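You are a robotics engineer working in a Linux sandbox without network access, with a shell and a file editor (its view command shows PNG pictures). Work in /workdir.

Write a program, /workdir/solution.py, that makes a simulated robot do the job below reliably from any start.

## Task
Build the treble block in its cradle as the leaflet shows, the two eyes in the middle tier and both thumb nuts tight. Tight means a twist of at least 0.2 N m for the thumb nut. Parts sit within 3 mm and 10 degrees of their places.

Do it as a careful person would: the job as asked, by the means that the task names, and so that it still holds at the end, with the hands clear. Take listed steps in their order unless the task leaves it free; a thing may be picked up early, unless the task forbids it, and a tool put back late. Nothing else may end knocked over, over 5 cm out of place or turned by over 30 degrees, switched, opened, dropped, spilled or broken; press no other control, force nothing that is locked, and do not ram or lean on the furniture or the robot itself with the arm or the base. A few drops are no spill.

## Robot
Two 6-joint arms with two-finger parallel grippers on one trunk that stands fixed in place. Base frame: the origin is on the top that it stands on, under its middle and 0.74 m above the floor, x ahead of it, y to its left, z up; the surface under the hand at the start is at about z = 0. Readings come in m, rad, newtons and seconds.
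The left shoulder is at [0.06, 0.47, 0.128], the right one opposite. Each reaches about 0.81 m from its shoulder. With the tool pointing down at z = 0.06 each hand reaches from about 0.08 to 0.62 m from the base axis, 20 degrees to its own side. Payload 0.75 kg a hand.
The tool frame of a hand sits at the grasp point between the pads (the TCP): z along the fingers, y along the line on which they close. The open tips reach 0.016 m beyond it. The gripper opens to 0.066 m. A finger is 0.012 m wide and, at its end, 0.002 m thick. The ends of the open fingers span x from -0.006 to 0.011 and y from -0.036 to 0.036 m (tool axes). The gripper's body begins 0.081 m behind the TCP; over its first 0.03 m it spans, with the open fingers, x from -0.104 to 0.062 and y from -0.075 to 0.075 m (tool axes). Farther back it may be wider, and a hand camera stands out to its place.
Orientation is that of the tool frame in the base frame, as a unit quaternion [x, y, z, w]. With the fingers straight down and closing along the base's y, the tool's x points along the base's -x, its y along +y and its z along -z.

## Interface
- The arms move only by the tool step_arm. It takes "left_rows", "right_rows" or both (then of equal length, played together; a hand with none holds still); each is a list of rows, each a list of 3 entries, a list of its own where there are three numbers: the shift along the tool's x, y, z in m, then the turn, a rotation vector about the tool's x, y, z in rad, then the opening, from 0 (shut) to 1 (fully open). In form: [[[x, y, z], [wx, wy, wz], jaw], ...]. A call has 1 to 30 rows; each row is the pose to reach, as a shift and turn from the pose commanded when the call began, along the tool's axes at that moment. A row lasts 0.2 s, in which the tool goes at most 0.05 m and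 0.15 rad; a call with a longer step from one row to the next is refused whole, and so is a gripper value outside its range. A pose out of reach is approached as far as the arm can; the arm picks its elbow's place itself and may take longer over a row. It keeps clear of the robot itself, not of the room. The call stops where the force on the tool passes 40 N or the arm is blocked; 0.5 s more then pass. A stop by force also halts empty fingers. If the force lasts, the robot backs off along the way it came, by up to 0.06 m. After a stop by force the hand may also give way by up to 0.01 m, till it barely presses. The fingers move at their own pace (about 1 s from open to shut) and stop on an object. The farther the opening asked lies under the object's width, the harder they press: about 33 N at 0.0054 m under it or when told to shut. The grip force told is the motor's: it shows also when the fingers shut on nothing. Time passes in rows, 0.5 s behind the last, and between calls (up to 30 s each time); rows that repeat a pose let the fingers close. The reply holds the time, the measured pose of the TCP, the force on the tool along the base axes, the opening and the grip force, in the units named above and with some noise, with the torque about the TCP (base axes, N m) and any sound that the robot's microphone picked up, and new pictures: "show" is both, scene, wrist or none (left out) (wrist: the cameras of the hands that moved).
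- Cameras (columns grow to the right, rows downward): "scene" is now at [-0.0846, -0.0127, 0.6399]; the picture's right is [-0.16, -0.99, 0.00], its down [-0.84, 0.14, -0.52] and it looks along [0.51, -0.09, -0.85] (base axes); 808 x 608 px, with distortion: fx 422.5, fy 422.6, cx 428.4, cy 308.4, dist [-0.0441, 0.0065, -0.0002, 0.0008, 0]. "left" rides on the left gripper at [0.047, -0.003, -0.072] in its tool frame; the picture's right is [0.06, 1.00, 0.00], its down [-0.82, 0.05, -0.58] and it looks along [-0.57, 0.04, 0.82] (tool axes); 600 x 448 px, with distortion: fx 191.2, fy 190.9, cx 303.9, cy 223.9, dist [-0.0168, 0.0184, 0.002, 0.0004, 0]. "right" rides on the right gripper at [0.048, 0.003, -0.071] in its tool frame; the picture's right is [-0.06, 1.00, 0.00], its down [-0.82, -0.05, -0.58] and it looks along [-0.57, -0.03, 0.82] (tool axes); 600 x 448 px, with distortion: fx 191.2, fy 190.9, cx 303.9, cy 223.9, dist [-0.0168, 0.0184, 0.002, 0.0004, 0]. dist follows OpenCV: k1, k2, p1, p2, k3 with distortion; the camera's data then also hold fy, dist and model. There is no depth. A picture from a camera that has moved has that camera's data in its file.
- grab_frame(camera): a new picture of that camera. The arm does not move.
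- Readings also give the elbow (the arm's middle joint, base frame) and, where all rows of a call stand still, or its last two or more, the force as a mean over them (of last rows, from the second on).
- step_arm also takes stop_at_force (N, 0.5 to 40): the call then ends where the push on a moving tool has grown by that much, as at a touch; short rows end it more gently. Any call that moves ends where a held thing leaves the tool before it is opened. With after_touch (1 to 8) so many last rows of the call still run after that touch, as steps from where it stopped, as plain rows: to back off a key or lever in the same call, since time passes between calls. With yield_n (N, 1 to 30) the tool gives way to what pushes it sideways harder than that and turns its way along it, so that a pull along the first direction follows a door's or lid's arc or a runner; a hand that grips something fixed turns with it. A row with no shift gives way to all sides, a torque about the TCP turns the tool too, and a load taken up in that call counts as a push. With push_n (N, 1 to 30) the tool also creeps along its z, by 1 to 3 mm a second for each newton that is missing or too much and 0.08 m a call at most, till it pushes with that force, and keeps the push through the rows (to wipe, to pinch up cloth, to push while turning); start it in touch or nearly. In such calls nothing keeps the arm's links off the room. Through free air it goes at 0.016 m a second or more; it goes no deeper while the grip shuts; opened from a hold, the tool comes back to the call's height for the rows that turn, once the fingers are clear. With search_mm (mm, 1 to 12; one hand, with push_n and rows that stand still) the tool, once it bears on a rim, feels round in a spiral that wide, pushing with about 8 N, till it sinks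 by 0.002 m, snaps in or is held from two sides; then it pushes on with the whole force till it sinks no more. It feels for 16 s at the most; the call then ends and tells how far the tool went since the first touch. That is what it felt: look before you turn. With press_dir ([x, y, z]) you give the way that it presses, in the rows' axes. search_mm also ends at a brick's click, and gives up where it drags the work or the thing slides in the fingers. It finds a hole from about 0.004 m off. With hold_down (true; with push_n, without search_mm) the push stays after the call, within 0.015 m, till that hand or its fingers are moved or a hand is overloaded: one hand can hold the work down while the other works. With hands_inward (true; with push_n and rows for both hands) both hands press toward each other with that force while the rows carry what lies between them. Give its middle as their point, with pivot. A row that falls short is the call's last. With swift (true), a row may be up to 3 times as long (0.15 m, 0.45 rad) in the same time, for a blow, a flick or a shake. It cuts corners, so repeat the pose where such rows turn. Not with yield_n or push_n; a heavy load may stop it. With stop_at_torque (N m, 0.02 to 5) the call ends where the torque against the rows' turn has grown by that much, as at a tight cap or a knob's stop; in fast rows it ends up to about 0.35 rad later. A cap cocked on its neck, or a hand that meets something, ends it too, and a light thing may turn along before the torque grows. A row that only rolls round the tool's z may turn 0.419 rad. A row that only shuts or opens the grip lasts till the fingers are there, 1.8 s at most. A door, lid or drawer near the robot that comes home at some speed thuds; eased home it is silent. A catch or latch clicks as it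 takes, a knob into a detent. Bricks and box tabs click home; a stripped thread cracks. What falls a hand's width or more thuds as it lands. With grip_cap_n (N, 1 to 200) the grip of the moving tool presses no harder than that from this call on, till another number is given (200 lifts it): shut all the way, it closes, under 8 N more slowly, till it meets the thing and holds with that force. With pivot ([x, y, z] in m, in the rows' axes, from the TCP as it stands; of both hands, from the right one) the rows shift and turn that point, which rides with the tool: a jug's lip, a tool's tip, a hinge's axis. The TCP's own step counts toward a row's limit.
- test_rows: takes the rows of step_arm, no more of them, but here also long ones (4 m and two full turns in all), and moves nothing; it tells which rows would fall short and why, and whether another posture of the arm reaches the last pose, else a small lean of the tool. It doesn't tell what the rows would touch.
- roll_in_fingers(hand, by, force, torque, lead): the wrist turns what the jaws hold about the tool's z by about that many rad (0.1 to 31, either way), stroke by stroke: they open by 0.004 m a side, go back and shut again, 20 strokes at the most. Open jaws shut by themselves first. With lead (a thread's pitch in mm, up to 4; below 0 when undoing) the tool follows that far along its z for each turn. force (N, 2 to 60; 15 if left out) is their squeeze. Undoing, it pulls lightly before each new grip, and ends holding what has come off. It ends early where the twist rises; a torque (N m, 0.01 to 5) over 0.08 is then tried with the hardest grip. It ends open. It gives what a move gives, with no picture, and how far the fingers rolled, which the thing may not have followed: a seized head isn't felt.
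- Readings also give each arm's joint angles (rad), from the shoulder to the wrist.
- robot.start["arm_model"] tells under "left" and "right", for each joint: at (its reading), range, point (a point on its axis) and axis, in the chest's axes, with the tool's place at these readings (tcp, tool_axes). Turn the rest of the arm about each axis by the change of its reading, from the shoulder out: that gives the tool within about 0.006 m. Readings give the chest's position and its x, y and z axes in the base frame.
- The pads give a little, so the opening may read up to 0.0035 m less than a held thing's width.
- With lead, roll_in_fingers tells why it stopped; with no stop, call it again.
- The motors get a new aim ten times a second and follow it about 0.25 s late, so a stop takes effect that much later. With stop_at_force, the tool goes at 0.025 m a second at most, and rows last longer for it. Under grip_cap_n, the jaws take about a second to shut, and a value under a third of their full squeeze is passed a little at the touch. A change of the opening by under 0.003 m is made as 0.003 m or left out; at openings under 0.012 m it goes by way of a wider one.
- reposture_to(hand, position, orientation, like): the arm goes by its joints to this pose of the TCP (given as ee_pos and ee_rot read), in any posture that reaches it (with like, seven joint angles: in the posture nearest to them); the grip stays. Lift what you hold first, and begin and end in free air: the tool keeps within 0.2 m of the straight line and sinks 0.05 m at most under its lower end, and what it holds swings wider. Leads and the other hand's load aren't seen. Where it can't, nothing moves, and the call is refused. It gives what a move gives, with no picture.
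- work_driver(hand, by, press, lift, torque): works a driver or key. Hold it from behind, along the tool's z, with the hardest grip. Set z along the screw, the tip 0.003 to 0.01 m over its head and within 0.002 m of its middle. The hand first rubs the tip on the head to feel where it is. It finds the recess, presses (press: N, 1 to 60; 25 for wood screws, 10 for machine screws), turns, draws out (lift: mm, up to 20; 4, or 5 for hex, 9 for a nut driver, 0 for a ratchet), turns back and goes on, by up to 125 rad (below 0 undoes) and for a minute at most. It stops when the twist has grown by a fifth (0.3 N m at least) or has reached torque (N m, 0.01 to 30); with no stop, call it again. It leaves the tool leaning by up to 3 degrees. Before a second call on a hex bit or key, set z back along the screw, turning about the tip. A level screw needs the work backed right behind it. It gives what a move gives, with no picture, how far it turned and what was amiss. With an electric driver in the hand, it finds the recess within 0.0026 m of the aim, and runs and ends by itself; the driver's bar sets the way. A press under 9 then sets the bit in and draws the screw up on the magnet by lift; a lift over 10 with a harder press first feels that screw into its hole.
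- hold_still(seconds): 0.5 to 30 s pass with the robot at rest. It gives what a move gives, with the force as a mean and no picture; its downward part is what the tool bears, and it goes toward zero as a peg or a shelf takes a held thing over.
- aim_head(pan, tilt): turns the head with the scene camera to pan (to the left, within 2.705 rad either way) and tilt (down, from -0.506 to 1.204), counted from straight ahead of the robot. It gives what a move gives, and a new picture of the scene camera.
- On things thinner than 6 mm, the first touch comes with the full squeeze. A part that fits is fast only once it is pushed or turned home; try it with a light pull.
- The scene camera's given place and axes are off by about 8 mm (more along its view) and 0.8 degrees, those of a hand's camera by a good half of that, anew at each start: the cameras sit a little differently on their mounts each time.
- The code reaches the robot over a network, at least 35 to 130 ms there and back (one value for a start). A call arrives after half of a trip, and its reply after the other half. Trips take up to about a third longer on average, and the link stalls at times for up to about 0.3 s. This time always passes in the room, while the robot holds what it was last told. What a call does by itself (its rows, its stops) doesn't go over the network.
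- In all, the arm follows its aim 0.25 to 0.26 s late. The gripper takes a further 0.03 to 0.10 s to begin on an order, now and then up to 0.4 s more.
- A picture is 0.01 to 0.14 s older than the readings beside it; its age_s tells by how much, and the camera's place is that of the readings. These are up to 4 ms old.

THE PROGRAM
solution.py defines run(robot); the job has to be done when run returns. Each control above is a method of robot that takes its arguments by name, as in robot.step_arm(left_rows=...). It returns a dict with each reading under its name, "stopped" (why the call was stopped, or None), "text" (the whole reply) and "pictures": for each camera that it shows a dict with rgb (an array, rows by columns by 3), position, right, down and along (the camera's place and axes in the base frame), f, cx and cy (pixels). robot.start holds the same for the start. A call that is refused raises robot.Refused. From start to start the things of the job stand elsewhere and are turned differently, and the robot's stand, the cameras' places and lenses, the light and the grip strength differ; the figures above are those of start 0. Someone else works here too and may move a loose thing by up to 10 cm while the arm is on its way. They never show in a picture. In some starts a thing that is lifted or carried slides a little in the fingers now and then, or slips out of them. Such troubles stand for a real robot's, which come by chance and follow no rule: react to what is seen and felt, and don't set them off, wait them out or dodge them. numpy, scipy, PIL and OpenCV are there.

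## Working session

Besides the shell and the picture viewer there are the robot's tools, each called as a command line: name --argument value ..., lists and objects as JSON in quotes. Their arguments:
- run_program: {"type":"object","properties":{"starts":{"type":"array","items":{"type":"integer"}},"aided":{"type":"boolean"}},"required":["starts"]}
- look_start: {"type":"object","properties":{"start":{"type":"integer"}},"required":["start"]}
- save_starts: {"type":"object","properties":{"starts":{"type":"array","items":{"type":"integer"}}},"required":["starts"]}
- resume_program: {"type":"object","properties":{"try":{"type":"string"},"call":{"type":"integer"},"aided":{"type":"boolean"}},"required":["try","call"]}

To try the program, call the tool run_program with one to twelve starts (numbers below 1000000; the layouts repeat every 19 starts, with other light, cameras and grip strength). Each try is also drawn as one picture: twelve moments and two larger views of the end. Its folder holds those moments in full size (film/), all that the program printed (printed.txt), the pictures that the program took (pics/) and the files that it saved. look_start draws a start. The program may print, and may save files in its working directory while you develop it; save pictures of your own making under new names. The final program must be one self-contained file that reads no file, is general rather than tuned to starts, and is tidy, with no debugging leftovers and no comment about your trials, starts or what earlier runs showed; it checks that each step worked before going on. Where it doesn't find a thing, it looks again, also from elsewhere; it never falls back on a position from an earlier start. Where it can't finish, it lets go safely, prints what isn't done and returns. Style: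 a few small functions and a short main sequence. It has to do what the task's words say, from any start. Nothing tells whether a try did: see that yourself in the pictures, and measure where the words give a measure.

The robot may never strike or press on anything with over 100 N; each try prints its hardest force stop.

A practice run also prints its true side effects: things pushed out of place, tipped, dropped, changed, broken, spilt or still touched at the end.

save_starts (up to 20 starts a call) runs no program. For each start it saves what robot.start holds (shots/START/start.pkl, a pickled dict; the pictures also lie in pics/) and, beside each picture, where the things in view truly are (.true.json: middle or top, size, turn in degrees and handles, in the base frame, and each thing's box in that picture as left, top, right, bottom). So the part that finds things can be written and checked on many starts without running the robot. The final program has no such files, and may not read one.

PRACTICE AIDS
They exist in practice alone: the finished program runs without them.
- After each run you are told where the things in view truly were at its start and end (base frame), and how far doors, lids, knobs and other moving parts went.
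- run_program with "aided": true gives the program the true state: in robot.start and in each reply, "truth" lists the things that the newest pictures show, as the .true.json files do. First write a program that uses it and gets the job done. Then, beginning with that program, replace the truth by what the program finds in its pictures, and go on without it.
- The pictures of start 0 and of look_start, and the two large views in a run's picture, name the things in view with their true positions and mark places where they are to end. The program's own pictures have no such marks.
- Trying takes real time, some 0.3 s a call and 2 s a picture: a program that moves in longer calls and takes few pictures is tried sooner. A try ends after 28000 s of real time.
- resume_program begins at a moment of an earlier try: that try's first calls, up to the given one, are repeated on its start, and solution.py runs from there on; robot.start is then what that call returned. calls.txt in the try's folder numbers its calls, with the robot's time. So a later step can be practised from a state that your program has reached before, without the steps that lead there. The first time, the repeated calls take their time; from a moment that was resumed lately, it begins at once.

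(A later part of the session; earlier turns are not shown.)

```bash
cd /workdir && cat s/d_belief.py s/e_arm.py
```

```text
# ---------------------------------------------------------------- what is known, and how well

def spread(shift, angle):
    """Standard deviations of a pose from mm and mrad, each one number or three."""
    return np.r_[np.broadcast_to(shift, 3), np.broadcast_to(angle, 3)] * 1e-3


LYING = spread((15, 15, 0.05), (0.3, 0.3, 200))


class Belief:
    """A Kalman filter over poses and joint errors, six numbers to each unknown."""

    def __init__(self):
        self.unknowns, self.P = [], np.zeros((0, 0))

    def slot(self, unknown):
        k = 6 * self.unknowns.index(unknown)
        return slice(k, k + 6)

    def doubt(self, unknown, sigma, keep=0.0):
        """Adds doubt about an unknown; keep is the share that stays of what was known."""
        if unknown not in self.unknowns:
            self.unknowns.append(unknown)
            self.P = np.pad(self.P, (0, 6))
        k = self.slot(unknown)
        self.P[k] *= keep
        self.P[:, k] *= keep
        self.P[k, k] += np.diag(sigma ** 2) if sigma.ndim == 1 else sigma @ sigma.T

    def slopes(self, links, thing):
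        """How the thing moves before the camera, in its own frame, as each unknown changes."""
        J = np.zeros((6, len(self.P)))
        back = inv(thing.place())
        for unknown, frame, gear in links:
            J[:, self.slot(unknown)] -= adjoint(back @ frame) @ gear
        for unknown, frame, gear in thing.links():
            J[:, self.slot(unknown)] += adjoint(back @ frame) @ gear
        return J

    def attach(self, thing, arm):
        """From now on the thing's pose counts from this arm's tool."""
        F = np.eye(len(self.P))
        F[self.slot(thing)] = self.slopes(arm.links(), thing)
        self.P = F @ self.P @ F.T
        thing.T, thing.holder, arm.load = inv(arm.tool()) @ thing.T, arm, thing

    def update(self, camera, evidence, rounds):
        """Takes in evidence(round), a list of (thing, H, g), anew in each round as the unknowns move."""
        moved = np.zeros(len(self.P))
        floor = np.diag(spread(0.1, 2) ** 2)
        for step in rounds:
            H, g, links = np.zeros_like(self.P), np.zeros(len(self.P)), camera.links()
            for thing, H1, g1 in evidence(step):
                J = self.slopes(links, thing)
                capped = J.T @ np.linalg.inv(np.eye(6) + H1 @ floor)
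                H, g = H + capped @ H1 @ J, g + capped @ g1
            blend = np.eye(len(H)) + self.P @ H
            change = np.linalg.solve(blend, self.P @ g - moved)
            moved += change
            for unknown, part in zip(self.unknowns, change.reshape(-1, 6)):
                unknown.change(part)
        self.P = np.linalg.solve(blend, self.P)
        self.P = (self.P + self.P.T) / 2


class Error:
    """Six numbers by which a model is off."""

    def __init__(self, sigma):
        self.sigma, self.value = sigma, np.zeros(6)

    def change(self, by):
        self.value = self.value + by


class Thing:
    """A part. Its pose T counts from the base, or from the tool while an arm holds it."""

    def __init__(self, kind, T):
        self.kind, self.T, self.holder, self.built, self.share = kind, T, None, False, 1.0

    def change(self, by):
        self.T = self.T @ twist(by * [1, 1, 1, 1, 1, LOOKS_ALIKE[self.kind] < 3])

    def place(self):
        return self.holder.tool() @ self.T if self.holder else self.T

    def links(self):
        return (self.holder.links() if self.holder else []) + [(self, self.place(), np.eye(6))]


class Camera:
    """A camera on an arm, or on the head, with the error of its mount."""

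    def __init__(self, name, arm=None):
        self.name, self.arm, self.mount = name, arm, None
        self.error = Error(spread(6, 10) if arm is None else spread(4, 6))

    def place(self):
        return (self.arm.tool() if self.arm else np.eye(4)) @ self.mount @ twist(self.error.value)

    def links(self):
        return (self.arm.links() if self.arm else []) + [(self.error, self.place(), np.eye(6))]

    def view(self, reply):
        view = View(reply["pictures"][self.name])
        if self.arm is None:
            self.mount = view.told
        elif self.mount is None:
            self.mount = inv(forward(self.arm.q, self.name)) @ view.told
        return view


# ---------------------------------------------------------------- the arms

OPENING = 66 * MM
EASE_IN = (0.6, 0.35, 0.2, 0.1, 0.05, 0.02, 0, 0)


class Arm:
    """One arm. q is in the robot's readings; tool poses are true ones, through the calibration."""

    def __init__(self, robot, side):
        self.robot, self.side = robot, side
        self.signs = np.array([-1, 1, 1, -1, 1, -1]) if side == "left" else np.ones(6)
        self.offsets = Error(np.array([25, 25, 25, 45, 45, 45]) * 1e-3)
        self.flex = Error(np.array([0, 1.5, 2, 10, 10, 0]) * 1e-3)
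        self.base = Error(spread(2, 3))
        self.local = Error(spread(0.5, 2.5))
        self.camera = Camera(side, self)
        self.errors = [self.offsets, self.flex, self.base, self.local, self.camera.error]
        self.jaw, self.load, self.pictured = OPENING, None, np.eye(4)
        self.way, self.trim = np.zeros(6), np.zeros((2, 6))
        self.read(robot.start)
        self.take_aim()

    def read(self, reply):
        """The angles read coarsely; the places of the tool and the elbow sharpen them."""
        q = np.delete(reply[self.side + "_joint angles"], 2) * self.signs
        T, axes, at = chain(q, self.side)
        slope = np.vstack([np.cross(axes, T[:3, 3] - at).T, np.cross(axes, at[2] - at).T * [1, 1, 0, 0, 0, 0]])
        miss = np.r_[reply[self.side + "_ee_pos"] - T[:3, 3], reply[self.side + "_elbow"] - at[2]]
        self.set_joints(q + np.linalg.solve(slope.T @ slope + 0.02 * np.eye(6), slope.T @ miss))
        self.width, self.reply = reply[self.side + "_gripper_width"], reply

    def set_joints(self, q):
        self.q, self.torques = q, weight_torques(q, self.side)

    def take_aim(self):
        """Rows count from the commanded pose, so make that a known one."""
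        self.goal = self.q.copy()
        self.command = self.aim_for(self.q, np.zeros(6))
        T = forward(self.command, self.side)
        self.read(self.robot.reposture_to(hand=self.side, position=T[:3, 3].tolist(),
                                          orientation=Rotation.from_matrix(T[:3, :3]).as_quat().tolist()))

    def true_joints(self, q=None):
        torques = self.torques if q is None else weight_torques(q, self.side)
        return (self.q if q is None else q) + self.offsets.value + self.flex.value * torques

    def tool(self, q=None):
        return twist(self.base.value) @ forward(self.true_joints(q), self.side) @ twist(self.local.value)

    def joints_for(self, T):
        q = inverse(inv(twist(self.base.value)) @ T @ inv(twist(self.local.value)), self.side) - self.offsets.value
        return q - self.flex.value * weight_torques(q, self.side)

    def links(self):
        T, axes, at = chain(self.true_joints(), self.side)
        gear, base = np.vstack([np.cross(at, axes).T, axes.T]), twist(self.base.value)
        return [(self.offsets, base, gear), (self.flex, base, gear * self.torques), (self.base, base, np.eye(6)),
                (self.local, self.tool(), np.eye(6))]

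    def aim_for(self, q, way):
        """The command that brings the joints to q against their weight and their friction."""
        torques = weight_torques(q, self.side)
        sag = torques * [0, 3.1, 1.8, 17, 7, 0] + [0, 3.7, 0, 0, 1.5, 0]
        friction = np.array([2.7, 9.5 + 1.45 * abs(torques[1]), 8, 2.5, 4, 4])
        return q + (way * friction - sag) * 1e-3 + (self.trim[0] * (1 - way) + self.trim[1] * (1 + way)) / 2

    def play(self, commands, show=False):
        """Sends joint commands as rows. Raises Trouble if the arm is stopped or falls short."""
        steps = [self.command]
        for q in commands:
            move = abs(untwist(inv(forward(steps[-1], self.side)) @ forward(q, self.side)))
            n = int(max(np.linalg.norm(move[:3]) / 0.046, np.linalg.norm(move[3:]) / 0.14)) + 1
            steps += list(np.linspace(steps[-1], q, n + 1)[1:])
        for first in range(1, len(steps), 30):
            back = inv(forward(self.command, self.side))
            moves = [untwist(back @ forward(q, self.side)).tolist() for q in steps[first:first + 30]]
            rows = {self.side + "_rows": [[m[:3], m[3:], self.jaw / OPENING] for m in moves]}
            self.command = steps[first + len(moves) - 1]
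            self.read(self.robot.step_arm(**rows, show="wrist" if show and first + 30 >= len(steps) else "none"))
            if self.reply["stopped"] or "short by" in self.reply["text"]:
                print("STOP", self.reply["stopped"], [l for l in self.reply["text"].split("\n") if "short by" in l])  #DBG
                self.take_aim()
                raise Trouble(f"the {self.side} arm was held up")

    def follow(self, path, show=False, learn=0.0):
        """Goes through these joint angles, a row to each."""
        commands, turning_point = [], self.goal.copy()
        for q in path:
            moving = abs(q - turning_point) > 1e-3
            way = np.where(moving, np.sign(q - turning_point), self.way)
            if way[1] != self.way[1]:
                commands.append(self.aim_for(self.goal, way))
            turning_point = np.where(moving | (way * (q - turning_point) > 0), q, turning_point)
            self.way, self.goal = way, q
            commands.append(self.aim_for(q, way))
        self.play(commands, show)
        self.trim[(self.way > 0).astype(int), range(6)] += learn * np.clip(self.goal - self.q, -0.01, 0.01)

    def line(self, T, show=False, step=8 * MM):
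        """Goes straight to T, slowing down at the end."""
        start = self.tool(self.goal)
        move = untwist(inv(start) @ T)
        n = int(np.linalg.norm(move[:3]) / step) + 2
        shares = np.r_[np.arange(1, n) / n, 1 - 0.4 / n, 1, 1]
        self.follow([self.joints_for(start @ twist(move * share)) for share in shares], show)

    def come_down(self, T, height, show=False, learn=0.5):
        """Comes down on T from above and a little aside, which leaves every joint's friction on a known side."""
        aside = np.cross(UP, T[:3, 3] - shoulder(self.side)) * 0.2 * height
        above = [self.joints_for(shifted(T, UP * height * share + aside * share ** 2)) for share in (1, *EASE_IN)]
        self.follow([*np.linspace(self.goal, above[0], 4)[1:], *above], show, learn)

    def wiggle(self, radius, show=False):
        """Circles round the goal with the waist and the wrist alone, which leaves the push as it is."""
        angle = np.linspace(0, 6 * np.pi, 25)
        swing = np.zeros((len(angle), 6))
        swing[:, [0, 4, 5]] = np.c_[np.cos(angle) / 0.45, np.sin(angle) / HAND, np.sin(1.5 * angle) / 0.08]
        self.follow([*(self.goal + swing * radius * np.sin(angle / 6)[:, None]), self.goal, self.goal], show)

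    def set_jaw(self, width, show=False):
        self.jaw = float(np.clip(width, 0, OPENING))
        self.play([self.command] * 3, show)

    def cloud(self):
        """Points on the hand and on what it holds, in the tool's frame."""
        points = HAND_POINTS + HAND_SPREAD * max(self.width, self.jaw)
        if self.load is None:
            return points
        return np.vstack([points] + [apply(self.load.T, prism.rims[:, :3]) for prism in SHAPES[self.load.kind]])

    def travel(self, q, relief, show=False):
        """Goes to the joint angles q on an arch that clears the relief."""
        n = int(max(abs(q - self.goal) @ [0.6, 0.6, 0.4, 0.2, 0.2, 0] / 0.03, abs(q - self.goal).max() / 0.1)) + 2
        path, cloud = np.linspace(self.goal, q, n + 1), self.cloud()[::3]
        lift = np.zeros(n + 1)
        for k in range(n + 1):
            while lift[k] < 0.3 and relief.clearance(apply(self.tool(self.raised(path[k], lift[k])), cloud), WIDE) < 0.012:
                lift[k] += 0.008
        lift = np.minimum(np.maximum.accumulate(lift), np.maximum.accumulate(lift[::-1])[::-1])
        lift = np.max([lift, np.r_[lift[1:], 0], np.r_[0, lift[:-1]]], 0)
        lift = np.max([height - 0.02 * abs(np.arange(n + 1) - k) for k, height in enumerate(lift)], 0)
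        rise = [self.raised(self.goal, h) for h in np.arange(0.02, lift[0], 0.02)]
        sink = [self.raised(q, h) for h in np.arange(0.02, lift[-1], 0.02)[::-1]]
        self.follow([*rise, *map(self.raised, path, lift), *sink, q, q, q], show)

    def raised(self, q, lift):
        """The joint angles for the same pose higher up, drawn in where that is out of reach."""
        T = shifted(forward(q, self.side), UP * lift)
        wrist = T[:3, 3] - T[:3, 2] * HAND - shoulder(self.side)
        reach = max(0.598, np.linalg.norm(wrist - UP * lift))
        inward = min(0, np.sqrt(max(reach ** 2 - wrist[2] ** 2, 0.01)) / np.hypot(*wrist[:2]) - 1)
        higher = inverse(shifted(T, wrist * [inward, inward, 0]), self.side)
        higher[5] += np.round((q[5] - higher[5]) / (2 * np.pi)) * 2 * np.pi
        return np.clip(higher, np.minimum(LOWEST, q), np.maximum(HIGHEST, q))
```

```bash
cd /workdir && cat s/f_plan.py s/g_world.py
```

```text
# ---------------------------------------------------------------- room to move

SNUG, EASY, WIDE = 3, 9, 41  # by how many mm things are widened in the relief
CORNER = np.array([-0.25, -0.95])


class Relief:
    """How high everything stands, on a grid of 1 mm."""

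    def __init__(self, things, table=TABLE, leaflet=None):
        height = np.zeros((1900, 1250), np.uint8)
        x, y = (CORNER[k] + np.arange(n) * MM for k, n in enumerate(height.shape[::-1]))
        height[(y < table[0, 1] - 0.06) | (y > table[1, 1] + 0.06)] = 100
        height[:, x > table[1, 0] + 0.01] = 255
        if leaflet is not None:
            rows = (y > leaflet[0, 1] - 0.012) & (y < leaflet[1, 1] + 0.012)
            height[rows] = np.maximum(height[rows], np.clip((x - leaflet[0, 0] + 0.008) * 1700, 0, 255))
        blocks = [(circle(0.06), 0.255)]
        blocks += [(circle(r, *shoulder(side)[:2]), z) for side in SIDES for r, z in ((0.104, 0.17),)]
        for thing in things:
            blocks += [(apply(thing.T, np.c_[p.loops[0], p.loops[0][:, 0] * 0 + p.z1])[:, :2], thing.T[2, 3] + p.z1)
                       for p in SHAPES[thing.kind]]
        for outline, top in sorted(blocks, key=lambda block: block[1]):
            cells = np.round((outline - CORNER) / MM).astype(np.int32)
            cv2.fillPoly(height, [cells], min(255, int(top / MM + 0.7)))
        self.maps = {n: cv2.dilate(height, cv2.getStructuringElement(cv2.MORPH_ELLIPSE if n < 20 else 0, (n, n)))
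                     for n in (SNUG, EASY, WIDE)}

    def heights(self, points, width):
        cells = np.clip(((points[:, :2] - CORNER) / MM + 0.5).astype(int), 0, (1249, 1899))
        return self.maps[width][cells[:, 1], cells[:, 0]] * MM

    def clearance(self, points, width):
        return (points[:, 2] - self.heights(points, width)).min()



PLAY, SHORT_OF_FLOOR, FARTHEST_DROP = 4 * MM, 1.5 * MM, 15 * MM
TIPS = np.array([[-3.5, 0, 16], [8.5, 0, 16]]) * MM


class Grip:
    """A way to hold a part: the tool's pose in the part's frame, and the width between the pads."""

    def __init__(self, width, lean, x=0, yaw=0, z=0, cost=0.0, pinch=(2.5, 0, 10)):
        R = turn(2, yaw) @ turn(1, -np.radians(lean)) @ DOWN
        at = (np.array([x, 0, 0]) - R @ pinch) * MM
        self.tool = pose(R, (at[0], at[1], z * MM + SHORT_OF_FLOOR - (TIPS @ R[2]).min()))
        self.width, self.cost = width * MM, cost + ((lean + 5) / 22) ** 2
        self.opening = min(OPENING, self.width + 2 * PLAY)
        self.cloud = HAND_POINTS + HAND_SPREAD * self.opening


def make_grips():
    leans, ends, sides = range(-35, 26, 10), (0, np.pi), (np.pi / 2, -np.pi / 2)
    plate = [Grip(58, lean, x, cost=abs(x) / 10) for lean in leans for x in (0, 12, -12)]
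    corners = [Grip(53.6, lean, -9, yaw, cost=2) for lean in leans for yaw in ends]
    return {
        "bolted cheek": [Grip(12, lean, 0, yaw, 70) for lean in leans for yaw in np.radians(range(-90, 90, 30))],
        "partition": plate, "strapped cheek": plate, "large eye": corners,
        "wooden spacer": corners + [Grip(28, lean, 3, yaw) for lean in leans for yaw in sides],
        "small eye": corners + [Grip(53.4, lean, 15.7, yaw) for lean in leans for yaw in sides],
        "bush": [Grip(19.4, lean) for lean in leans], "sheave": [Grip(51.7, lean) for lean in leans],
        "nut": [Grip(25.2, lean, pinch=(0, 0, 10)) for lean in (-35, -25, -15, 0, 15, 25)],
    }


GRIPS = make_grips()


class Seat:
    """Where a part is to go, counted from the thing that takes it, and the heights at which it has to thread on."""

    def __init__(self, T, base=None, rims=(0.0,)):
        self.T, self.base, self.rims = T, base, rims

    def place(self, height=0.0):
        return (self.base.T if self.base else np.eye(4)) @ shifted(self.T, UP * height)

    def turned(self, yaw):
        return Seat(self.T @ flat(yaw=yaw), self.base, self.rims)


class Way:
    """The easiest way for an arm to come down on a part at T with a grip, of all that look alike."""

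    def __init__(self, arm, grip, kind, T, relief, rise, may_drop=0.0):
        self.arm, self.grip, self.cost = arm, grip, np.inf
        if gap(T, pose(p=shoulder(arm.side))) > 0.74:
            return
        for yaw in np.arange(LOOKS_ALIKE[kind]) * 2 * np.pi / LOOKS_ALIKE[kind]:
            tool = T @ flat(yaw=yaw) @ grip.tool
            low, high = (inverse(shifted(tool, UP * h), arm.side) - arm.offsets.value for h in (0, rise))
            room = min(room_to_limits(low), room_to_limits(high))
            if room < 0.02 or abs(high - low).max() > 1:
                continue
            cost = 0.15 / (room + 0.03) + 0.5 * low[3] ** 2 + 0.05 * low[5] ** 2
            if cost < self.cost:
                hand = apply(tool, grip.cloud)
                drop, brush = (max(0, -relief.clearance(hand, width)) for width in (SNUG, EASY))
                cost += drop / 0.004 + min(brush / 0.006, 3)
                if drop <= may_drop and cost < self.cost:
                    self.cost, self.yaw, self.drop = cost, yaw, drop


def cheapest(ways, count):
    return sorted((way for way in ways if way.cost < np.inf), key=lambda way: way.cost + way.grip.cost)[:count]


def free_spots(relief, kind, givers, takers):
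    """Bare places on the table, those that suit both arms first."""
    radius = max(np.linalg.norm(prism.loops[0], axis=1).max() for prism in SHAPES[kind])
    spots = np.mgrid[0.13:0.56:0.015, -0.42:0.43:0.015].reshape(2, -1).T
    spots = np.array([s for s in spots if not relief.heights(s + circle(min(radius, 0.03) - 0.005), WIDE).any()])
    strain = sum((np.hypot(*(spots - shoulder(ways[0].arm.side)[:2]).T) - 0.38) ** 4 for ways in (givers, takers))
    chosen = []
    for spot in spots[np.argsort(strain)]:
        if all(np.hypot(*(spot - other)) > 0.025 for other in chosen):
            chosen.append(spot)
    return chosen[:16]


def plan_stopover(relief, kind, givers, takers):
    """Where one hand can lay a part down so that it can be taken anew: cost, way to take, way to put, seat."""
    best = (np.inf,)
    outline = np.vstack([prism.rims[::4, :3] for prism in SHAPES[kind]])
    for spot in free_spots(relief, kind, givers, takers):
        for yaw in np.arange(0, 2 * np.pi / LOOKS_ALIKE[kind], np.pi / 6):
            T = flat(*spot, yaw)
            if not relief.heights(apply(T, outline), EASY).any():
                onward = min(Way(w.arm, w.grip, kind, T, relief, HOVER).cost + w.cost + w.grip.cost for w in takers)
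                for take in givers if onward < best[0] else ():
                    put = Way(take.arm, take.grip, kind, T, relief, HOVER)
                    cost = take.cost + take.grip.cost + put.cost + onward
                    best = min(best, (cost, take, put, Seat(T)), key=lambda plan: plan[0])
    return best


HOVER, STOPOVER = 0.04, 2.0


def plan_move(world, kind, seat, barred):
    """The next move that brings a part of this kind nearer its seat: way to take, way to put, seat."""
    relief, takes, puts = world.relief(), [], {}
    rise = seat.rims[0] + 0.016
    for arm in world.arms:
        for grip in GRIPS[kind]:
            if kind != "nut" or grip.tool[2, 2] < -0.999:
                puts[arm, grip] = Way(arm, grip, kind, seat.place(), relief, rise, FARTHEST_DROP)
    for thing in world.loose(kind):
        around = world.relief(without=thing)
        for arm in world.arms:
            for grip in GRIPS[kind]:
                takes.append(Way(arm, grip, kind, thing.T, around, HOVER))
                takes[-1].thing = thing
                takes[-1].cost += 3 * barred.count((thing, arm, grip))
    direct = [(take.cost + take.grip.cost + puts[take.arm, take.grip].cost, take, puts[take.arm, take.grip], seat)
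              for take in takes if (take.arm, take.grip) in puts]
    best = min(direct, key=lambda plan: plan[0], default=(np.inf,))
    givers, takers = cheapest(takes, 5), cheapest(puts.values(), 3)
    if givers and takers and best[0] > STOPOVER + 1 + sum(w.cost + w.grip.cost for w in (givers[0], takers[0])):
        cost, *stopover = plan_stopover(relief, kind, givers, takers)
        best = min(best, (cost + STOPOVER, *stopover), key=lambda plan: plan[0])
    if best[0] == np.inf:
        raise Trouble(f"no way was found to bring a {kind} to its place")
    print("plan", kind, "%.1f" % best[0], best[1].arm.side, "direct" if best[3] is seat else "stopover", "w %.0f lean %.0f drop %.0f" % (best[1].grip.width / MM, np.degrees(np.arcsin(-best[1].grip.tool[2, 0])), best[2].drop / MM), "take %.1f put %.1f" % (best[1].cost, best[2].cost), best[1].thing.T[:2, 3].round(2))  #DBG
    return best[1:]

# ---------------------------------------------------------------- looking

STOCK = {"cradle": 1, "bolted cheek": 1, "partition": 2, "strapped cheek": 1, "wooden spacer": 4,
         "small eye": 1, "large eye": 1, "bush": 3, "sheave": 3, "nut": 2}
TWINS = {"bush": "nut", "nut": "bush", "small eye": "large eye", "large eye": "small eye"}
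# Turn toward the middle, radius, height, lean, side lean and roll of the tool for each calibration picture.
SWEEP = ((0.1, 0.46, 0.18, 0.0, 0.0, 0.0), (0.15, 0.3, 0.17, -0.2, 0.2, 0.9), (0.6, 0.27, 0.21, 0.1, 0.0, -0.7),
         (1.15, 0.3, 0.17, -0.1, -0.2, 0.2), (1.2, 0.47, 0.17, 0.1, 0.0, 1.5), (0.9, 0.5, 0.17, 0.25, 0.0, 2.6),
         (0.8, 0.38, 0.24, 0.3, 0.3, 1.0), (1.0, 0.5, 0.17, 0.45, -0.1, -0.1), (0.95, 0.52, 0.16, 0.2, 0.1, -1.3),
         (0.6, 0.46, 0.17, 0.1, -0.3, -2.4), (0.45, 0.38, 0.2, 0.4, -0.3, -0.6))


class World:
    """The arms, the things on the table, and the looking that keeps both known."""

    def __init__(self, robot):
        self.robot, self.belief, self.head = robot, Belief(), Camera("scene")
        self.arms = [Arm(robot, side) for side in SIDES]
        self.things, self.table, self.leaflet = [], TABLE, None
        self.errors = [self.head.error] + [error for arm in self.arms for error in arm.errors]
        for error in self.errors:
            self.belief.doubt(error, error.sigma)

    def loose(self, kind=None):
        return [t for t in self.things if not t.built and not t.holder and kind in (None, t.kind)]

    def one(self, kind):
        return next(thing for thing in self.things if thing.kind == kind)

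    def relief(self, without=None):
        return Relief([t for t in self.things if not t.holder and t is not without], self.table, self.leaflet)

    def park(self, arm):
        q = np.array([0.1 * SIDES[arm.side], -0.3, 1.6, 0, 1.7, 0])
        if abs(arm.goal - q).max() > 0.01:
            arm.travel(q, self.relief())

    def view(self, camera, reply):
        """The camera's picture, less what the hands, the arms and the leaflet hide."""
        view, back = camera.view(reply), inv(camera.place())
        ball = np.vstack([np.eye(3), -np.eye(3)]) * 0.055
        for arm in self.arms:
            hand = apply(back @ arm.tool(), HAND_POINTS + HAND_SPREAD * arm.width)
            pieces = [hand[HAND_SPREAD[:, 1] > 0], hand[HAND_SPREAD[:, 1] < 0]]
            if arm is not camera.arm:
                at = chain(arm.q, arm.side)[2]
                joints = [at[0] * [1, 1, 0], at[0], at[2], at[3]]
                pieces += [hand[HAND_SPREAD[:, 1] == 0]]
                pieces += [apply(back, np.vstack([a + ball, b + ball])) for a, b in zip(joints, joints[1:])]
            for piece in pieces:
                if (piece[:, 2] > 0.01).any():
                    view.cover(piece[piece[:, 2] > 0.01], 4)
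        if self.leaflet is not None:
            sheet = apply(back, np.vstack([np.linspace(a, b, 9) for a in self.leaflet for b in self.leaflet]))
            if (sheet[:, 2] > 0.01).any():
                view.cover(sheet[sheet[:, 2] > 0.01], 3)
        return view

    def sightings(self, view, camera, known=(), least=0.38):
        """What the picture shows on the table besides the known things: kind, pose and quality, best first."""
        table, found = TableMap(view, camera.place(), self.table), []
        for thing in known:
            table.strike(thing.kind, thing.place())
        for kind, T, score in table.things(STOCK):
            fits = [(k, *fit_on_table(view, camera.place(), k, T)) for k in {kind, TWINS.get(kind, kind)}]
            kind, T, share = max(fits, key=lambda fit: fit[2])
            if share > least and share + score > least + 0.6:
                found.append((kind, T, share + score))
        return sorted(found, key=lambda sighting: -sighting[2])

    def missing(self):
        return [kind for kind, n in STOCK.items() if sum(thing.kind == kind for thing in self.things) < n]

    def add(self, sightings):
        for kind, T, quality in sightings:
            if kind in self.missing() and all(gap(T, thing.place()) > 0.015 for thing in self.loose()):
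                print("add", kind, T[:2, 3].round(3), "%.2f" % quality) if len(self.belief.P) > 170 else 0  #DBG
                self.things.append(Thing(kind, T))
                self.belief.doubt(self.things[-1], LYING)

    def drift(self, arm):
        """What the last picture told about this arm's local error fades as the hand moves on."""
        move = untwist(inv(arm.pictured) @ forward(arm.q, arm.side))
        keep = 0.95 * np.exp(-np.linalg.norm(move[:3]) / 0.15 - np.linalg.norm(move[3:]) / 0.7)
        arm.local.value, arm.pictured = arm.local.value * keep, forward(arm.q, arm.side)
        self.belief.doubt(arm.local, arm.local.sigma * np.sqrt(1 - keep ** 2), keep)

    def edges_in(self, view, camera, things):
        """The visible edges of each of these things."""
        back, eye = inv(camera.place()), camera.place()[:3, 3]
        near = [(t, back @ t.place()) for t in self.things
                if camera.arm is None or np.linalg.norm(t.place()[:3, 3] - eye) < 0.42]
        edges = {}
        for thing, T in near:
            if thing in things:
                others = [(t.kind, at) for t, at in near if t is not thing and
                          (t.holder or gap(t.place(), thing.place()) < (0.25 if t.kind == "bolted cheek" else 0.12))]
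                edges[thing] = visible_edges(view, thing.kind, T, others)
        return {thing: e for thing, e in edges.items() if len(e) >= 25}

    def track(self, view, camera, things, reach=4):
        """Fits the things' edges in the picture. Returns for each thing in sight the share of edges that fit."""
        edges, shares = self.edges_in(view, camera, things), {}
        shifts = {}
        for thing, e in edges.items():
            T = inv(camera.place()) @ thing.place()
            uv, normal = view.across(apply(T, e[:, :3]), e[:, 3:] @ T[:3, :3].T)[:2]
            shift, score = view.best_shift(uv, normal, reach)
            if score > 0.12:
                shifts[thing] = (e[:, :3].mean(0), view.pixels(apply(T, e[:, :3].mean(0))) + shift)

        def evidence(step):
            back, found = inv(camera.place()), []
            if step is None:
                return [(t, *spot_evidence(view, back @ t.place(), *spot, 1.5)) for t, spot in shifts.items()]
            if step == 2.5:
                edges.update(self.edges_in(view, camera, shifts))
            for thing in shifts:
                H, g, shares[thing] = edge_evidence(view, edges[thing], back @ thing.place(), step)
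                if step > 2.5 or shares[thing] > 0.35:
                    found.append((thing, H, g))
            return found

        self.belief.update(camera, evidence, (None, 4, 3, 2.5, 2, 1.5))
        return {thing: shares.get(thing, 0) for thing in edges}

    def look(self, arm, also=(), reach=4):
        """Takes in the picture of the arm's last move. Returns the share of fitting edges of each thing in sight."""
        self.drift(arm)
        arm.view = self.view(arm.camera, arm.reply)
        things = [t for t in self.things if not t.built or t.kind == "bolted cheek" or t in also]
        shares = self.track(arm.view, arm.camera, things, reach)
        self.debug(arm, shares)  #DBG
        return shares

    def take_stock(self, view, camera, shares):
        """Forgets the loose things that are no longer in their places, and adds those that have turned up."""
        for thing in self.loose():
            if shares.get(thing, 1) < 0.3 and self.in_plain_sight(view, camera, thing):
                print("gone", thing.kind, thing.T[:2, 3].round(3), shares[thing])  #DBG
                self.things.remove(thing)
        if self.missing():
            self.add(self.sightings(view, camera, self.things))

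    def in_plain_sight(self, view, camera, thing):
        edges = self.edges_in(view, camera, [thing]).get(thing, ())
        near = camera.arm is None or np.linalg.norm(thing.T[:3, 3] - camera.place()[:3, 3]) < 0.25
        return near and thing.kind != "cradle" and len(edges) > 0.4 * sum(len(p.rims) for p in SHAPES[thing.kind])

    def recount(self):
        """Looks over the table with the head, and with the hands while a part is missing."""
        view = self.overview()
        self.take_stock(view, self.head, self.track(view, self.head, self.loose()))
        for arm in self.arms:
            for q in self.sweep(arm):
                if self.missing():
                    arm.travel(q, self.relief(), show=True)
                    shares = self.look(arm)
                    self.take_stock(arm.view, arm.camera, shares)
            self.park(arm)

    def sweep(self, arm):
        """Joint angles from which the hand's camera sees its half of the table, turned all sorts of ways."""
        relief, sign = self.relief(), -SIDES[arm.side]
        for heading, radius, height, lean, side_lean, roll in SWEEP:
            R = turn(2, sign * heading)
            T = pose(R @ turn(1, -lean) @ turn(0, sign * side_lean) @ DOWN @ turn(2, sign * roll),
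                     shoulder(arm.side) * [1, 1, 0] + R[:, 0] * radius + UP * height)
            q = inverse(T, arm.side)
            if room_to_limits(q) > 0 and relief.clearance(apply(T, arm.cloud()), WIDE) > 0.025:
                yield q

    def overview(self):
        for arm in self.arms:
            self.park(arm)
        return self.view(self.head, self.robot.aim_head(pan=0.0, tilt=1.0))

    def pin_down(self, view, camera):
        """Pairs what a hand camera shows with the things, under the shift that most pairs share."""
        found = self.sightings(view, camera, least=0.3)
        pairs = [(thing, T) for kind, T, _ in found for thing in self.loose(kind) if gap(T, thing.T) < 0.07]
        shifts = np.array([T[:2, 3] - thing.T[:2, 3] for thing, T in pairs]).reshape(-1, 2)
        votes = [np.exp(-((shifts - s) ** 2).sum(1) / 0.015 ** 2).sum() - 10 * np.hypot(*s) for s in shifts]
        back, middle = inv(camera.place()), UP * SIGHT_LEVEL
        spots = [(thing, view.pixels(apply(back @ T, middle))) for (thing, T), s in zip(pairs, shifts)
                 if np.hypot(*(s - shifts[np.argmax(votes)])) < 0.02]
        return spots

    def take_spots(self, view, camera, spots):
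        self.belief.update(camera, lambda _: [
            (t, *spot_evidence(view, inv(camera.place()) @ t.T, UP * SIGHT_LEVEL, uv, 2)) for t, uv in spots], range(3))

    def survey(self):
        """Finds the things with the head, then calibrates the arms on them."""
        view = self.overview()
        self.table, self.leaflet = TableMap(view, self.head.place()).furniture()
        view.cover(apply(inv(self.head.place()), self.leaflet), 3)
        self.add(self.sightings(view, self.head))
        print("table", self.table.ravel().round(3), self.leaflet[:2, :2].ravel().round(3), self.missing())  #DBG
        self.track(view, self.head, self.things)
        shots = [(self.head, view, None)]
        for arm in self.arms:
            for q in self.sweep(arm):
                arm.travel(q, self.relief(), show=True)
                self.drift(arm)
                view = self.view(arm.camera, arm.reply)
                self.take_spots(view, arm.camera, self.pin_down(view, arm.camera))
                shots.append((arm.camera, view, arm.q))
            self.park(arm)
        for reach in (5, 3):
            self.calibrate(shots, reach)

    def calibrate(self, shots, reach):
        """Goes through the pictures anew, by their edges, starting from what they have given so far."""
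        for error in self.errors:
            self.belief.doubt(error, error.sigma)
        for thing in self.things:
            self.belief.doubt(thing, LYING)
        now = [arm.q for arm in self.arms]
        for camera, view, q in shots:
            if camera.arm:
                camera.arm.set_joints(q)
                self.drift(camera.arm)
            shares = self.track(view, camera, self.things, reach)
            print("poor", camera.name, " ".join(f"{s:.2f}" for s in shares.values())) if reach < 4 and np.mean(list(shares.values())) < 0.75 else 0  #DBG
        for arm, q in zip(self.arms, now):
            arm.set_joints(q)
            reach < 4 and print(arm.side, *[(e.value * 1e3).round(1) for e in arm.errors])  #DBG
```

```bash
cd /workdir && cat s/h_work.py s/z_main.py w/log2.py; ls runs | tail; cat w/t20.py
```

```text
# ---------------------------------------------------------------- the leaflet's steps

LEFT, MIDDLE, RIGHT = 1, 0, -1
TIER, PARTITION, STRAPPED = 17 * MM, 10 * MM, 14 * MM


def steps():
    """Kind, place along the block and height over the bolted cheek's underside, in the leaflet's order."""
    found, z = [("bolted cheek", MIDDLE, 0)], CHEEK_TOP
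    for left, right, lid in (("wooden spacer", "wooden spacer", "partition"), ("small eye", "large eye", "partition"),
                             ("wooden spacer", "wooden spacer", "strapped cheek")):
        found += [(left, LEFT, z), (right, RIGHT, z), ("bush", MIDDLE, z), ("sheave", MIDDLE, z), (lid, MIDDLE, z + TIER)]
        z += TIER + PARTITION
    return found + [("nut", LEFT, STUD_TOP), ("nut", RIGHT, STUD_TOP)]


def seat_for(world, kind, side, z):
    if kind == "bolted cheek":
        return Seat(flat(z=BOARD), world.one("cradle"), (6 * MM,))
    cheek = world.one("bolted cheek")
    T = flat(yaw=np.pi * (side * cheek.T[1, 0] < 0)) @ flat(abs(side) * BOLT * MM, z=z)
    if kind == "nut":  # at the end of its reach the hand has to lean a little
        away = min((((cheek.T @ T)[:3, 3] - shoulder(s)) * [1, 1, 0] for s in SIDES), key=np.linalg.norm)
        lean = np.cross(away, UP) * max(0, 1 - 0.552 / np.linalg.norm(away)) / HAND
        T = T @ twist(np.r_[0, 0, 0, lean @ (cheek.T @ T)[:3, :3]])
    rims = {"nut": (0,), "bush": (POST_TOP - z,), "sheave": (POST_TOP - z, 16 * MM)}
    return Seat(T, cheek, rims.get(kind, (STUD_TOP - z, POST_TOP - z)))


# ---------------------------------------------------------------- taking and putting

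def offset(thing, T):
    """How far the thing is from T: sideways at the worse of its ends, upward, and by its tilt."""
    reach = 0.046 if LOOKS_ALIKE[thing.kind] == 2 else 0.007 * (LOOKS_ALIKE[thing.kind] == 1)
    seen = inv(T) @ thing.place()
    ends = apply(seen, np.array([[reach, 0, 0], [-reach, 0, 0]]))
    return np.hypot(ends[:, 0] - [reach, -reach], ends[:, 1]).max(), seen[2, 3], np.arccos(min(1, seen[2, 2]))


def pick(world, way):
    arm, thing = way.arm, way.thing
    hold = flat(yaw=way.yaw) @ way.grip.tool
    arm.jaw = way.grip.opening
    arm.travel(arm.joints_for(shifted(thing.T @ hold, UP * (HOVER + 0.015))), world.relief())
    for height in (HOVER, 0, 0, 0):
        arm.come_down(shifted(thing.T @ hold, UP * height), 0.015 if height else 0.03, show=True)
        shares = world.look(arm)
        world.take_stock(arm.view, arm.camera, shares)
        if shares.get(thing, 0) < 0.35:
            raise Trouble(f"the {thing.kind} is not where it was")
        miss = arm.tool()[:3, 3] - (thing.T @ hold)[:3, 3]
        print("  pick", (miss / MM - UP * height / MM).round(1), "share %.2f" % shares[thing])  #DBG
        if np.hypot(*miss[:2]) < 2 * MM and miss[2] < 1.5 * MM:
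            break
    else:
        raise Trouble(f"the fingers do not get round the {thing.kind}")
    arm.set_jaw(0)
    print("  width %.1f of %.1f" % (arm.width / MM, way.grip.width / MM), arm.reply[arm.side + "_grasp_force"])  #DBG
    if not -5 * MM < arm.width - way.grip.width < 2 * MM:
        raise Trouble(f"the {thing.kind} is not between the fingers")
    world.belief.attach(thing, arm)
    world.belief.doubt(thing, spread((1.5, 1.5, 0.2), (8, 8, 50)), keep=1)
    arm.line(shifted(arm.tool(arm.goal), UP * 0.03), show=True)
    thing.share = shares[thing]
    watch_load(world, arm, reach=7)
    print("  in hand", (untwist(hold @ thing.T) * 1e3).round(1))  #DBG


def watch_load(world, arm, reach=4):
    """Takes in a picture of what the hand holds, which may have slid since the last one."""
    thing = arm.load
    world.belief.doubt(thing, adjoint(inv(thing.T)) * spread(0.1, (2, 5, 2)), keep=1)
    share = world.look(arm, reach=reach).get(thing, 0)
    if share < 0.8 * thing.share:
        world.belief.doubt(thing, adjoint(inv(thing.T)) * spread((4, 0.5, 4), (15, 120, 30)), keep=1)
        before = thing.T  #DBG
        for wide in (20, 6):
            world.track(arm.view, arm.camera, [thing], wide)
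        print("slid?", thing.kind, "%.2f %.2f" % (thing.share, share), (untwist(thing.T @ inv(before)) * 1e3).round(1))  #DBG
        share = world.look(arm).get(thing, 0)
    if share < 0.45:
        raise Trouble(f"the {thing.kind} has slipped")
    thing.share = share


def line_up(world, arm, seat, height, tolerance):
    """Comes down to this height over the seat, again and again, till the part is right above it."""
    for attempt in range(10):
        arm.come_down(seat.place(height) @ inv(arm.load.T), 0.01, show=True)
        watch_load(world, arm)
        print("  line %.0f" % (height / MM), (untwist(inv(seat.place(height)) @ arm.load.place()) * 1e3).round(1), "%.2f" % arm.load.share)  #DBG
        aside, _, tilt = offset(arm.load, seat.place(height))
        if aside < tolerance * (1 + attempt / 6) and tilt < 0.03:
            return
    raise Trouble(f"the {arm.load.kind} cannot be lined up")


def lower(world, arm, seat, height):
    """Lowers the part to this height over its seat, by steps short enough to press but lightly if it catches."""
    start = offset(arm.load, seat.place())[1]
    for step in np.linspace(start, height, int(abs(start - height) / 0.02) + 2)[1:]:
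        arm.line(seat.place(step) @ inv(arm.load.T), step=4 * MM)
        print("  lower %.0f" % (step / MM), (untwist(inv(seat.place(step)) @ arm.load.place()) * 1e3).round(1), np.round(arm.reply[arm.side + "_contact_force"], 1))  #DBG
        for radius in (2.5 * MM, 4.5 * MM):
            if offset(arm.load, seat.place(step))[1] > 3.5 * MM:
                before = offset(arm.load, seat.place(step))[1]  #DBG
                arm.wiggle(radius, show=True)
                watch_load(world, arm)
                print("wiggle", arm.load.kind, "%.0f %.1f" % (step / MM, before / MM), (untwist(inv(seat.place(step)) @ arm.load.place()) * 1e3).round(1), np.round(arm.reply[arm.side + "_contact_force"], 1))  #DBG
        _, high, tilt = offset(arm.load, seat.place(step))
        if high > 3.5 * MM or tilt > 0.05:
            return False
    return True


def thread_on(world, arm, seat, drop):
    """Brings the held part over its seat, past each rim, and down."""
    above = seat.place(seat.rims[0] + 0.02) @ inv(arm.load.T)
    aside = (shoulder(arm.side) * [1, 0.3, 0] - above[:3, 3]) * [1, 1, 0]
    arm.travel(arm.joints_for(shifted(above, 0.06 * aside / np.linalg.norm(aside) + UP * 0.012)), world.relief(), show=True)
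    watch_load(world, arm)
    for attempt in range(8):
        height = offset(arm.load, seat.place())[1]
        ahead = [rim for rim in seat.rims if rim - 6.5 * MM < height]
        if ahead:
            if ahead[0] < seat.rims[0] and height > ahead[0] + 0.02:
                lower(world, arm, seat, ahead[0] + 0.014)
            line_up(world, arm, seat, ahead[0] + 4 * MM, 2 * MM if seat.base is None else MM if ahead[1:] else 0.6 * MM)
            height = max(drop, ahead[0] - 10 * MM)
            if lower(world, arm, seat, height) and height == drop:
                return
        elif lower(world, arm, seat, drop) or offset(arm.load, seat.place())[1] < FARTHEST_DROP:
            return
        else:
            arm.line(seat.place(offset(arm.load, seat.place())[1] + 5 * MM) @ inv(arm.load.T))
    raise Trouble(f"the {arm.load.kind} catches on its way down")


def let_go(world, arm, opening, T):
    """Opens the hand on a part that is to lie at T, and makes sure that it stays there as the hand rises."""
    thing, low = arm.load, arm.tool(arm.goal)
    arm.set_jaw(opening)
    thing.holder = arm.load = None
    for attempt in range(3):
        thing.T = T
        world.belief.doubt(thing, spread((1, 1, 2), (20, 20, 40)))
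        arm.line(shifted(low, UP * 0.014), show=True)
        share = world.look(arm).get(thing, 0)
        aside, high, tilt = offset(thing, T)
        print("  put", (untwist(inv(T) @ thing.T) * 1e3).round(1), "share %.2f" % share)  #DBG
        if share > 0.5 and high < 2.5 * MM and tilt < 0.05:
            return
        print("not seated", thing.kind, (untwist(inv(T) @ thing.T) * 1e3).round(1), "share %.2f" % share)  #DBG
        arm.wiggle(3 * MM)
        arm.line(low)
    raise Trouble(f"the {thing.kind} does not lie in its place")


def put(world, way, seat):
    arm, thing = way.arm, way.arm.load
    thread_on(world, arm, seat, way.drop)
    if seat.base and thing.kind != "bolted cheek":
        world.belief.doubt(seat.base, spread((0.5, 0.5, 0), (0.5, 0.5, 8)), keep=1)
    let_go(world, arm, way.grip.opening, seat.place())
    thing.built = seat.base is not None
    arm.line(shifted(arm.tool(arm.goal), UP * (seat.rims[0] + 0.012)), step=0.015)


def screw_on(world, way, seat):
    arm, nut = way.arm, way.arm.load
    thread_on(world, arm, seat, 0)
    for height in (-3 * MM, -6 * MM):
        arm.line(seat.place(height) @ inv(nut.T), show=True); watch_load(world, arm); print("nut", offset(nut, seat.place()), arm.reply[arm.side + "_contact_force"])
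    for k in range(8):
        reply = world.robot.roll_in_fingers(hand=arm.side, by=12.0, lead=1.0, torque=0.35)
        arm.read(reply)
        print("roll", (arm.tool()[:3, 3] - seat.place()[:3, 3]).round(4), arm.q[5].round(2), reply["stopped"], reply["text"][:300])
        print([(t["centre"], t["yaw"]) for t in world.robot.grab_frame(camera=arm.side).get("truth", []) if "nut" in t["name"]])
        if reply["stopped"]:
            break
    raise Trouble("test")


def fit_part(world, kind, side, z):
    """Brings a part of this kind to its seat, by way of the table where one grip will not do."""
    for move in range(4):
        seat = seat_for(world, kind, side, z)
        take, give, to = plan_move(world, kind, seat, [])
        for arm in world.arms:
            if arm is not take.arm:
                world.park(arm)
        pick(world, take)
        (screw_on if kind == "nut" and to is seat else put)(world, give, to.turned(give.yaw - take.yaw))
        if to is seat:
            return


def run(robot):
    world = World(robot)
    world.survey()
    for kind, side, z in steps():
        fit_part(world, kind, side, z)

# ---- dev wrapper
import pickle as _pk, io as _io, time as _tm
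np.set_printoptions(precision=3, suppress=True, linewidth=170)
class Logged:
    def __init__(s, robot):
        s._r=robot; s.start=robot.start; s.Refused=robot.Refused; s.log=[('start',{},s._strip(robot.start),None)]; s.base=0
    def _strip(s,r):
        r=dict(r)
        r['pictures']={c:{k:(cv2.imencode('.png',v,[cv2.IMWRITE_PNG_COMPRESSION,1])[1] if k=='rgb' else v) for k,v in p.items()} for c,p in r.get('pictures',{}).items()}
        return r
    def __getattr__(s,name):
        f=getattr(s._r,name)
        def call(**kw):
            r=f(**kw); s.log.append((name,kw,s._strip(r),None)); return r
        return call
CLASSES={k:v for k,v in globals().items() if isinstance(v,type)}
LOOKS=[]; STATES={}; DETAIL=[]
def _debug(w,arm,shares):
    cam=arm.camera.place()
    LOOKS.append((len(w.robot.log)-1 if hasattr(w.robot,'log') else 0,arm.side,cam,[(t.kind,t.place(),shares.get(t),bool(t.holder),t.built) for t in w.things],cv2.imencode('.png',arm.view.free)[1],arm.tool()))
World.debug=_debug
class _P(_pk.Pickler):
    def persistent_id(s,o):
        if isinstance(o,Logged): return 'robot'
        if isinstance(o,View): return 'none'
        if isinstance(o,dict) and 'pictures' in o: return 'reply'
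        if isinstance(o,type) and CLASSES.get(o.__name__) is o: return o.__name__
class _U(_pk.Unpickler):
    def persistent_load(s,n): return {'robot':ROBOT,'none':None,'reply':ROBOT.start}[n] if n in('robot','none','reply') else CLASSES[n]
_fit=fit_part; _steps=steps; _print=print
def print(*a):
    line=' '.join(map(str,a)); DETAIL.append(f'[{ROBOT.base+len(ROBOT.log)-1} L{len(LOOKS)-1}] {line}')
    if not line.startswith(('  ','plan','left [','right [','table','poor')): _print(DETAIL[-1])
def fit_part(world,*step):
    f=_io.BytesIO(); _P(f).dump(world); k=_steps().index(step); STATES[k]=(ROBOT.base+len(ROBOT.log)-1,f.getvalue()); print('  STEP',k,step[0])
    return _fit(world,*step)
_run=run
def run(robot):
    global ROBOT,World,steps
    ROBOT=Logged(robot); t=_tm.time()
    if robot.start['t']>0:
        ROBOT.base,blob=RESUME; w=_U(_io.BytesIO(blob)).load(); w.survey=lambda:None; World=lambda r:w; steps=lambda:_steps()[RESUME_STEP:]
        for a in w.arms: a.read(robot.start)
        type(w).survey=lambda s:None; del w.survey
    try: _run(ROBOT)
    except Trouble as e: print('TROUBLE',e)
    finally:
        _pk.dump(ROBOT.log,open('log.pkl','wb')); _pk.dump(LOOKS,open('looks.pkl','wb')); _pk.dump(STATES,open('states.pkl','wb'))
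        open('detail.txt','w').write('\n'.join(DETAIL)+'\n'); _print('real %.0f cpu %.0f'%(_tm.time()-t,_tm.process_time()))
017_start29
017_start30
018_start4
019_start12
019_start4
020_start12
020_start4
021_start4
022_start12
023_start12
from dev import *
import io,contextlib
SC=pickle.load(open('w/scenecams.pkl','rb'))
class A:
    def __init__(s,side): s.side=side; s.offsets=Error(np.ones(6))
def layout(k):
    s=pickle.load(open(f'shots/{k}/start.pkl','rb')); v=View(s['pictures']['scene']); cam=SC[k][0]
    tr=json.load(open(f'shots/{k}/pics/000_scene.true.json')); tr=truth(tr if isinstance(tr,list) else tr['things'])
    F=TableMap(v,cam).things(STOCK)
    tr+=[f[:2] for f in F if f[0]=='cradle'][:1]
    tr+=[f[:2] for f in F if f[0]=='nut' and min(gap(f[1],t[1]) for t in tr)>.02 and f[1][0,3]<.6 and abs(f[1][1,3])<.55][:2]
    return tr
import os
if not os.path.exists('w/layouts.pkl'):
    L={k:layout(k) for k in range(19)}
    for run,d,cam in pickle.load(open('w/over.pkl','rb'))[:12]:
        k=int(run[-2:])-19; view=View.__new__(View); view.__dict__=d
        B,l=TableMap(view,cam).furniture(); view.cover(apply(inv(cam),l),3)
        S=[(kk,*fit_on_table(view,cam,kk,T)) for kk,T,sc in TableMap(view,cam,B).things(STOCK)]
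        S=[s for s in S if s[2]>.37]
        lg=loadlog(run); T={}
        for n,kw,rep,_ in lg:
            for t in rep.get('truth',[]) or []: T[(t['name'],round(t['centre'][0],2),round(t['centre'][1],2))]=t
        tr=[t for t in truth(list(T.values())) if t[0]!='nut']
        sh=np.median([min((P[:3,3]-s[1][:3,3] for kk,P in tr),key=np.linalg.norm) for s in S],0)
        ex=[(s[0],shifted(s[1],sh)) for s in S if s[0] in('cradle','nut')]
        L[k]=tr+[e for e in ex if e[0]=='cradle' or min(gap(e[1],t[1]) for t in tr)>.02]
    pickle.dump(L,open('w/layouts.pkl','wb'))
L=pickle.load(open('w/layouts.pkl','rb'))
for k in map(int,sys.argv[1:]):
    w=World.__new__(World); w.arms=[A(s) for s in SIDES]; w.things=[Thing(*t) for t in L[k]]
    if not w.loose('cradle'): print(k,'no cradle'); continue
    c=w.one('cradle'); c.built=True; x,y=c.T[:2,3]; w.table=np.array([[0,y-.62],[x+.38,y+.62]]); w.leaflet=np.array([[x+.2+b,y+s,z] for b,z in((0,0),(.155,.26)) for s in(-.21,.21)])
    out=[]; t0=time.time()
    for kind,side,z in steps():
        if not w.loose(kind): out.append(kind[:5]+':none'); continue
        seat=seat_for(w,kind,side,z)
        for n in range(4):
            try:
                with contextlib.redirect_stdout(io.StringIO()) as f: take,put,to=plan_move(w,kind,seat,[])
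            except Trouble as e:
                out.append(kind[:5]+':FAIL'); t=w.loose(kind)[0]; t.T=seat.place(); t.built=True; break
            p=f.getvalue().split(); i=p.index('w')
            out.append(f"{kind[:5]}{'' if to is seat else '*'}:{take.arm.side[0]}{p[i-3]}/w{p[i+1]}/{p[i+3]}"+(f'/d{p[i+5]}' if p[i+5]!='0' else ''))
            take.thing.T=to.place()
            if to is seat: take.thing.built=True; break
    print(k,c.T[:2,3],'%.0fs'%(time.time()-t0),' '.join(out),flush=True)
```

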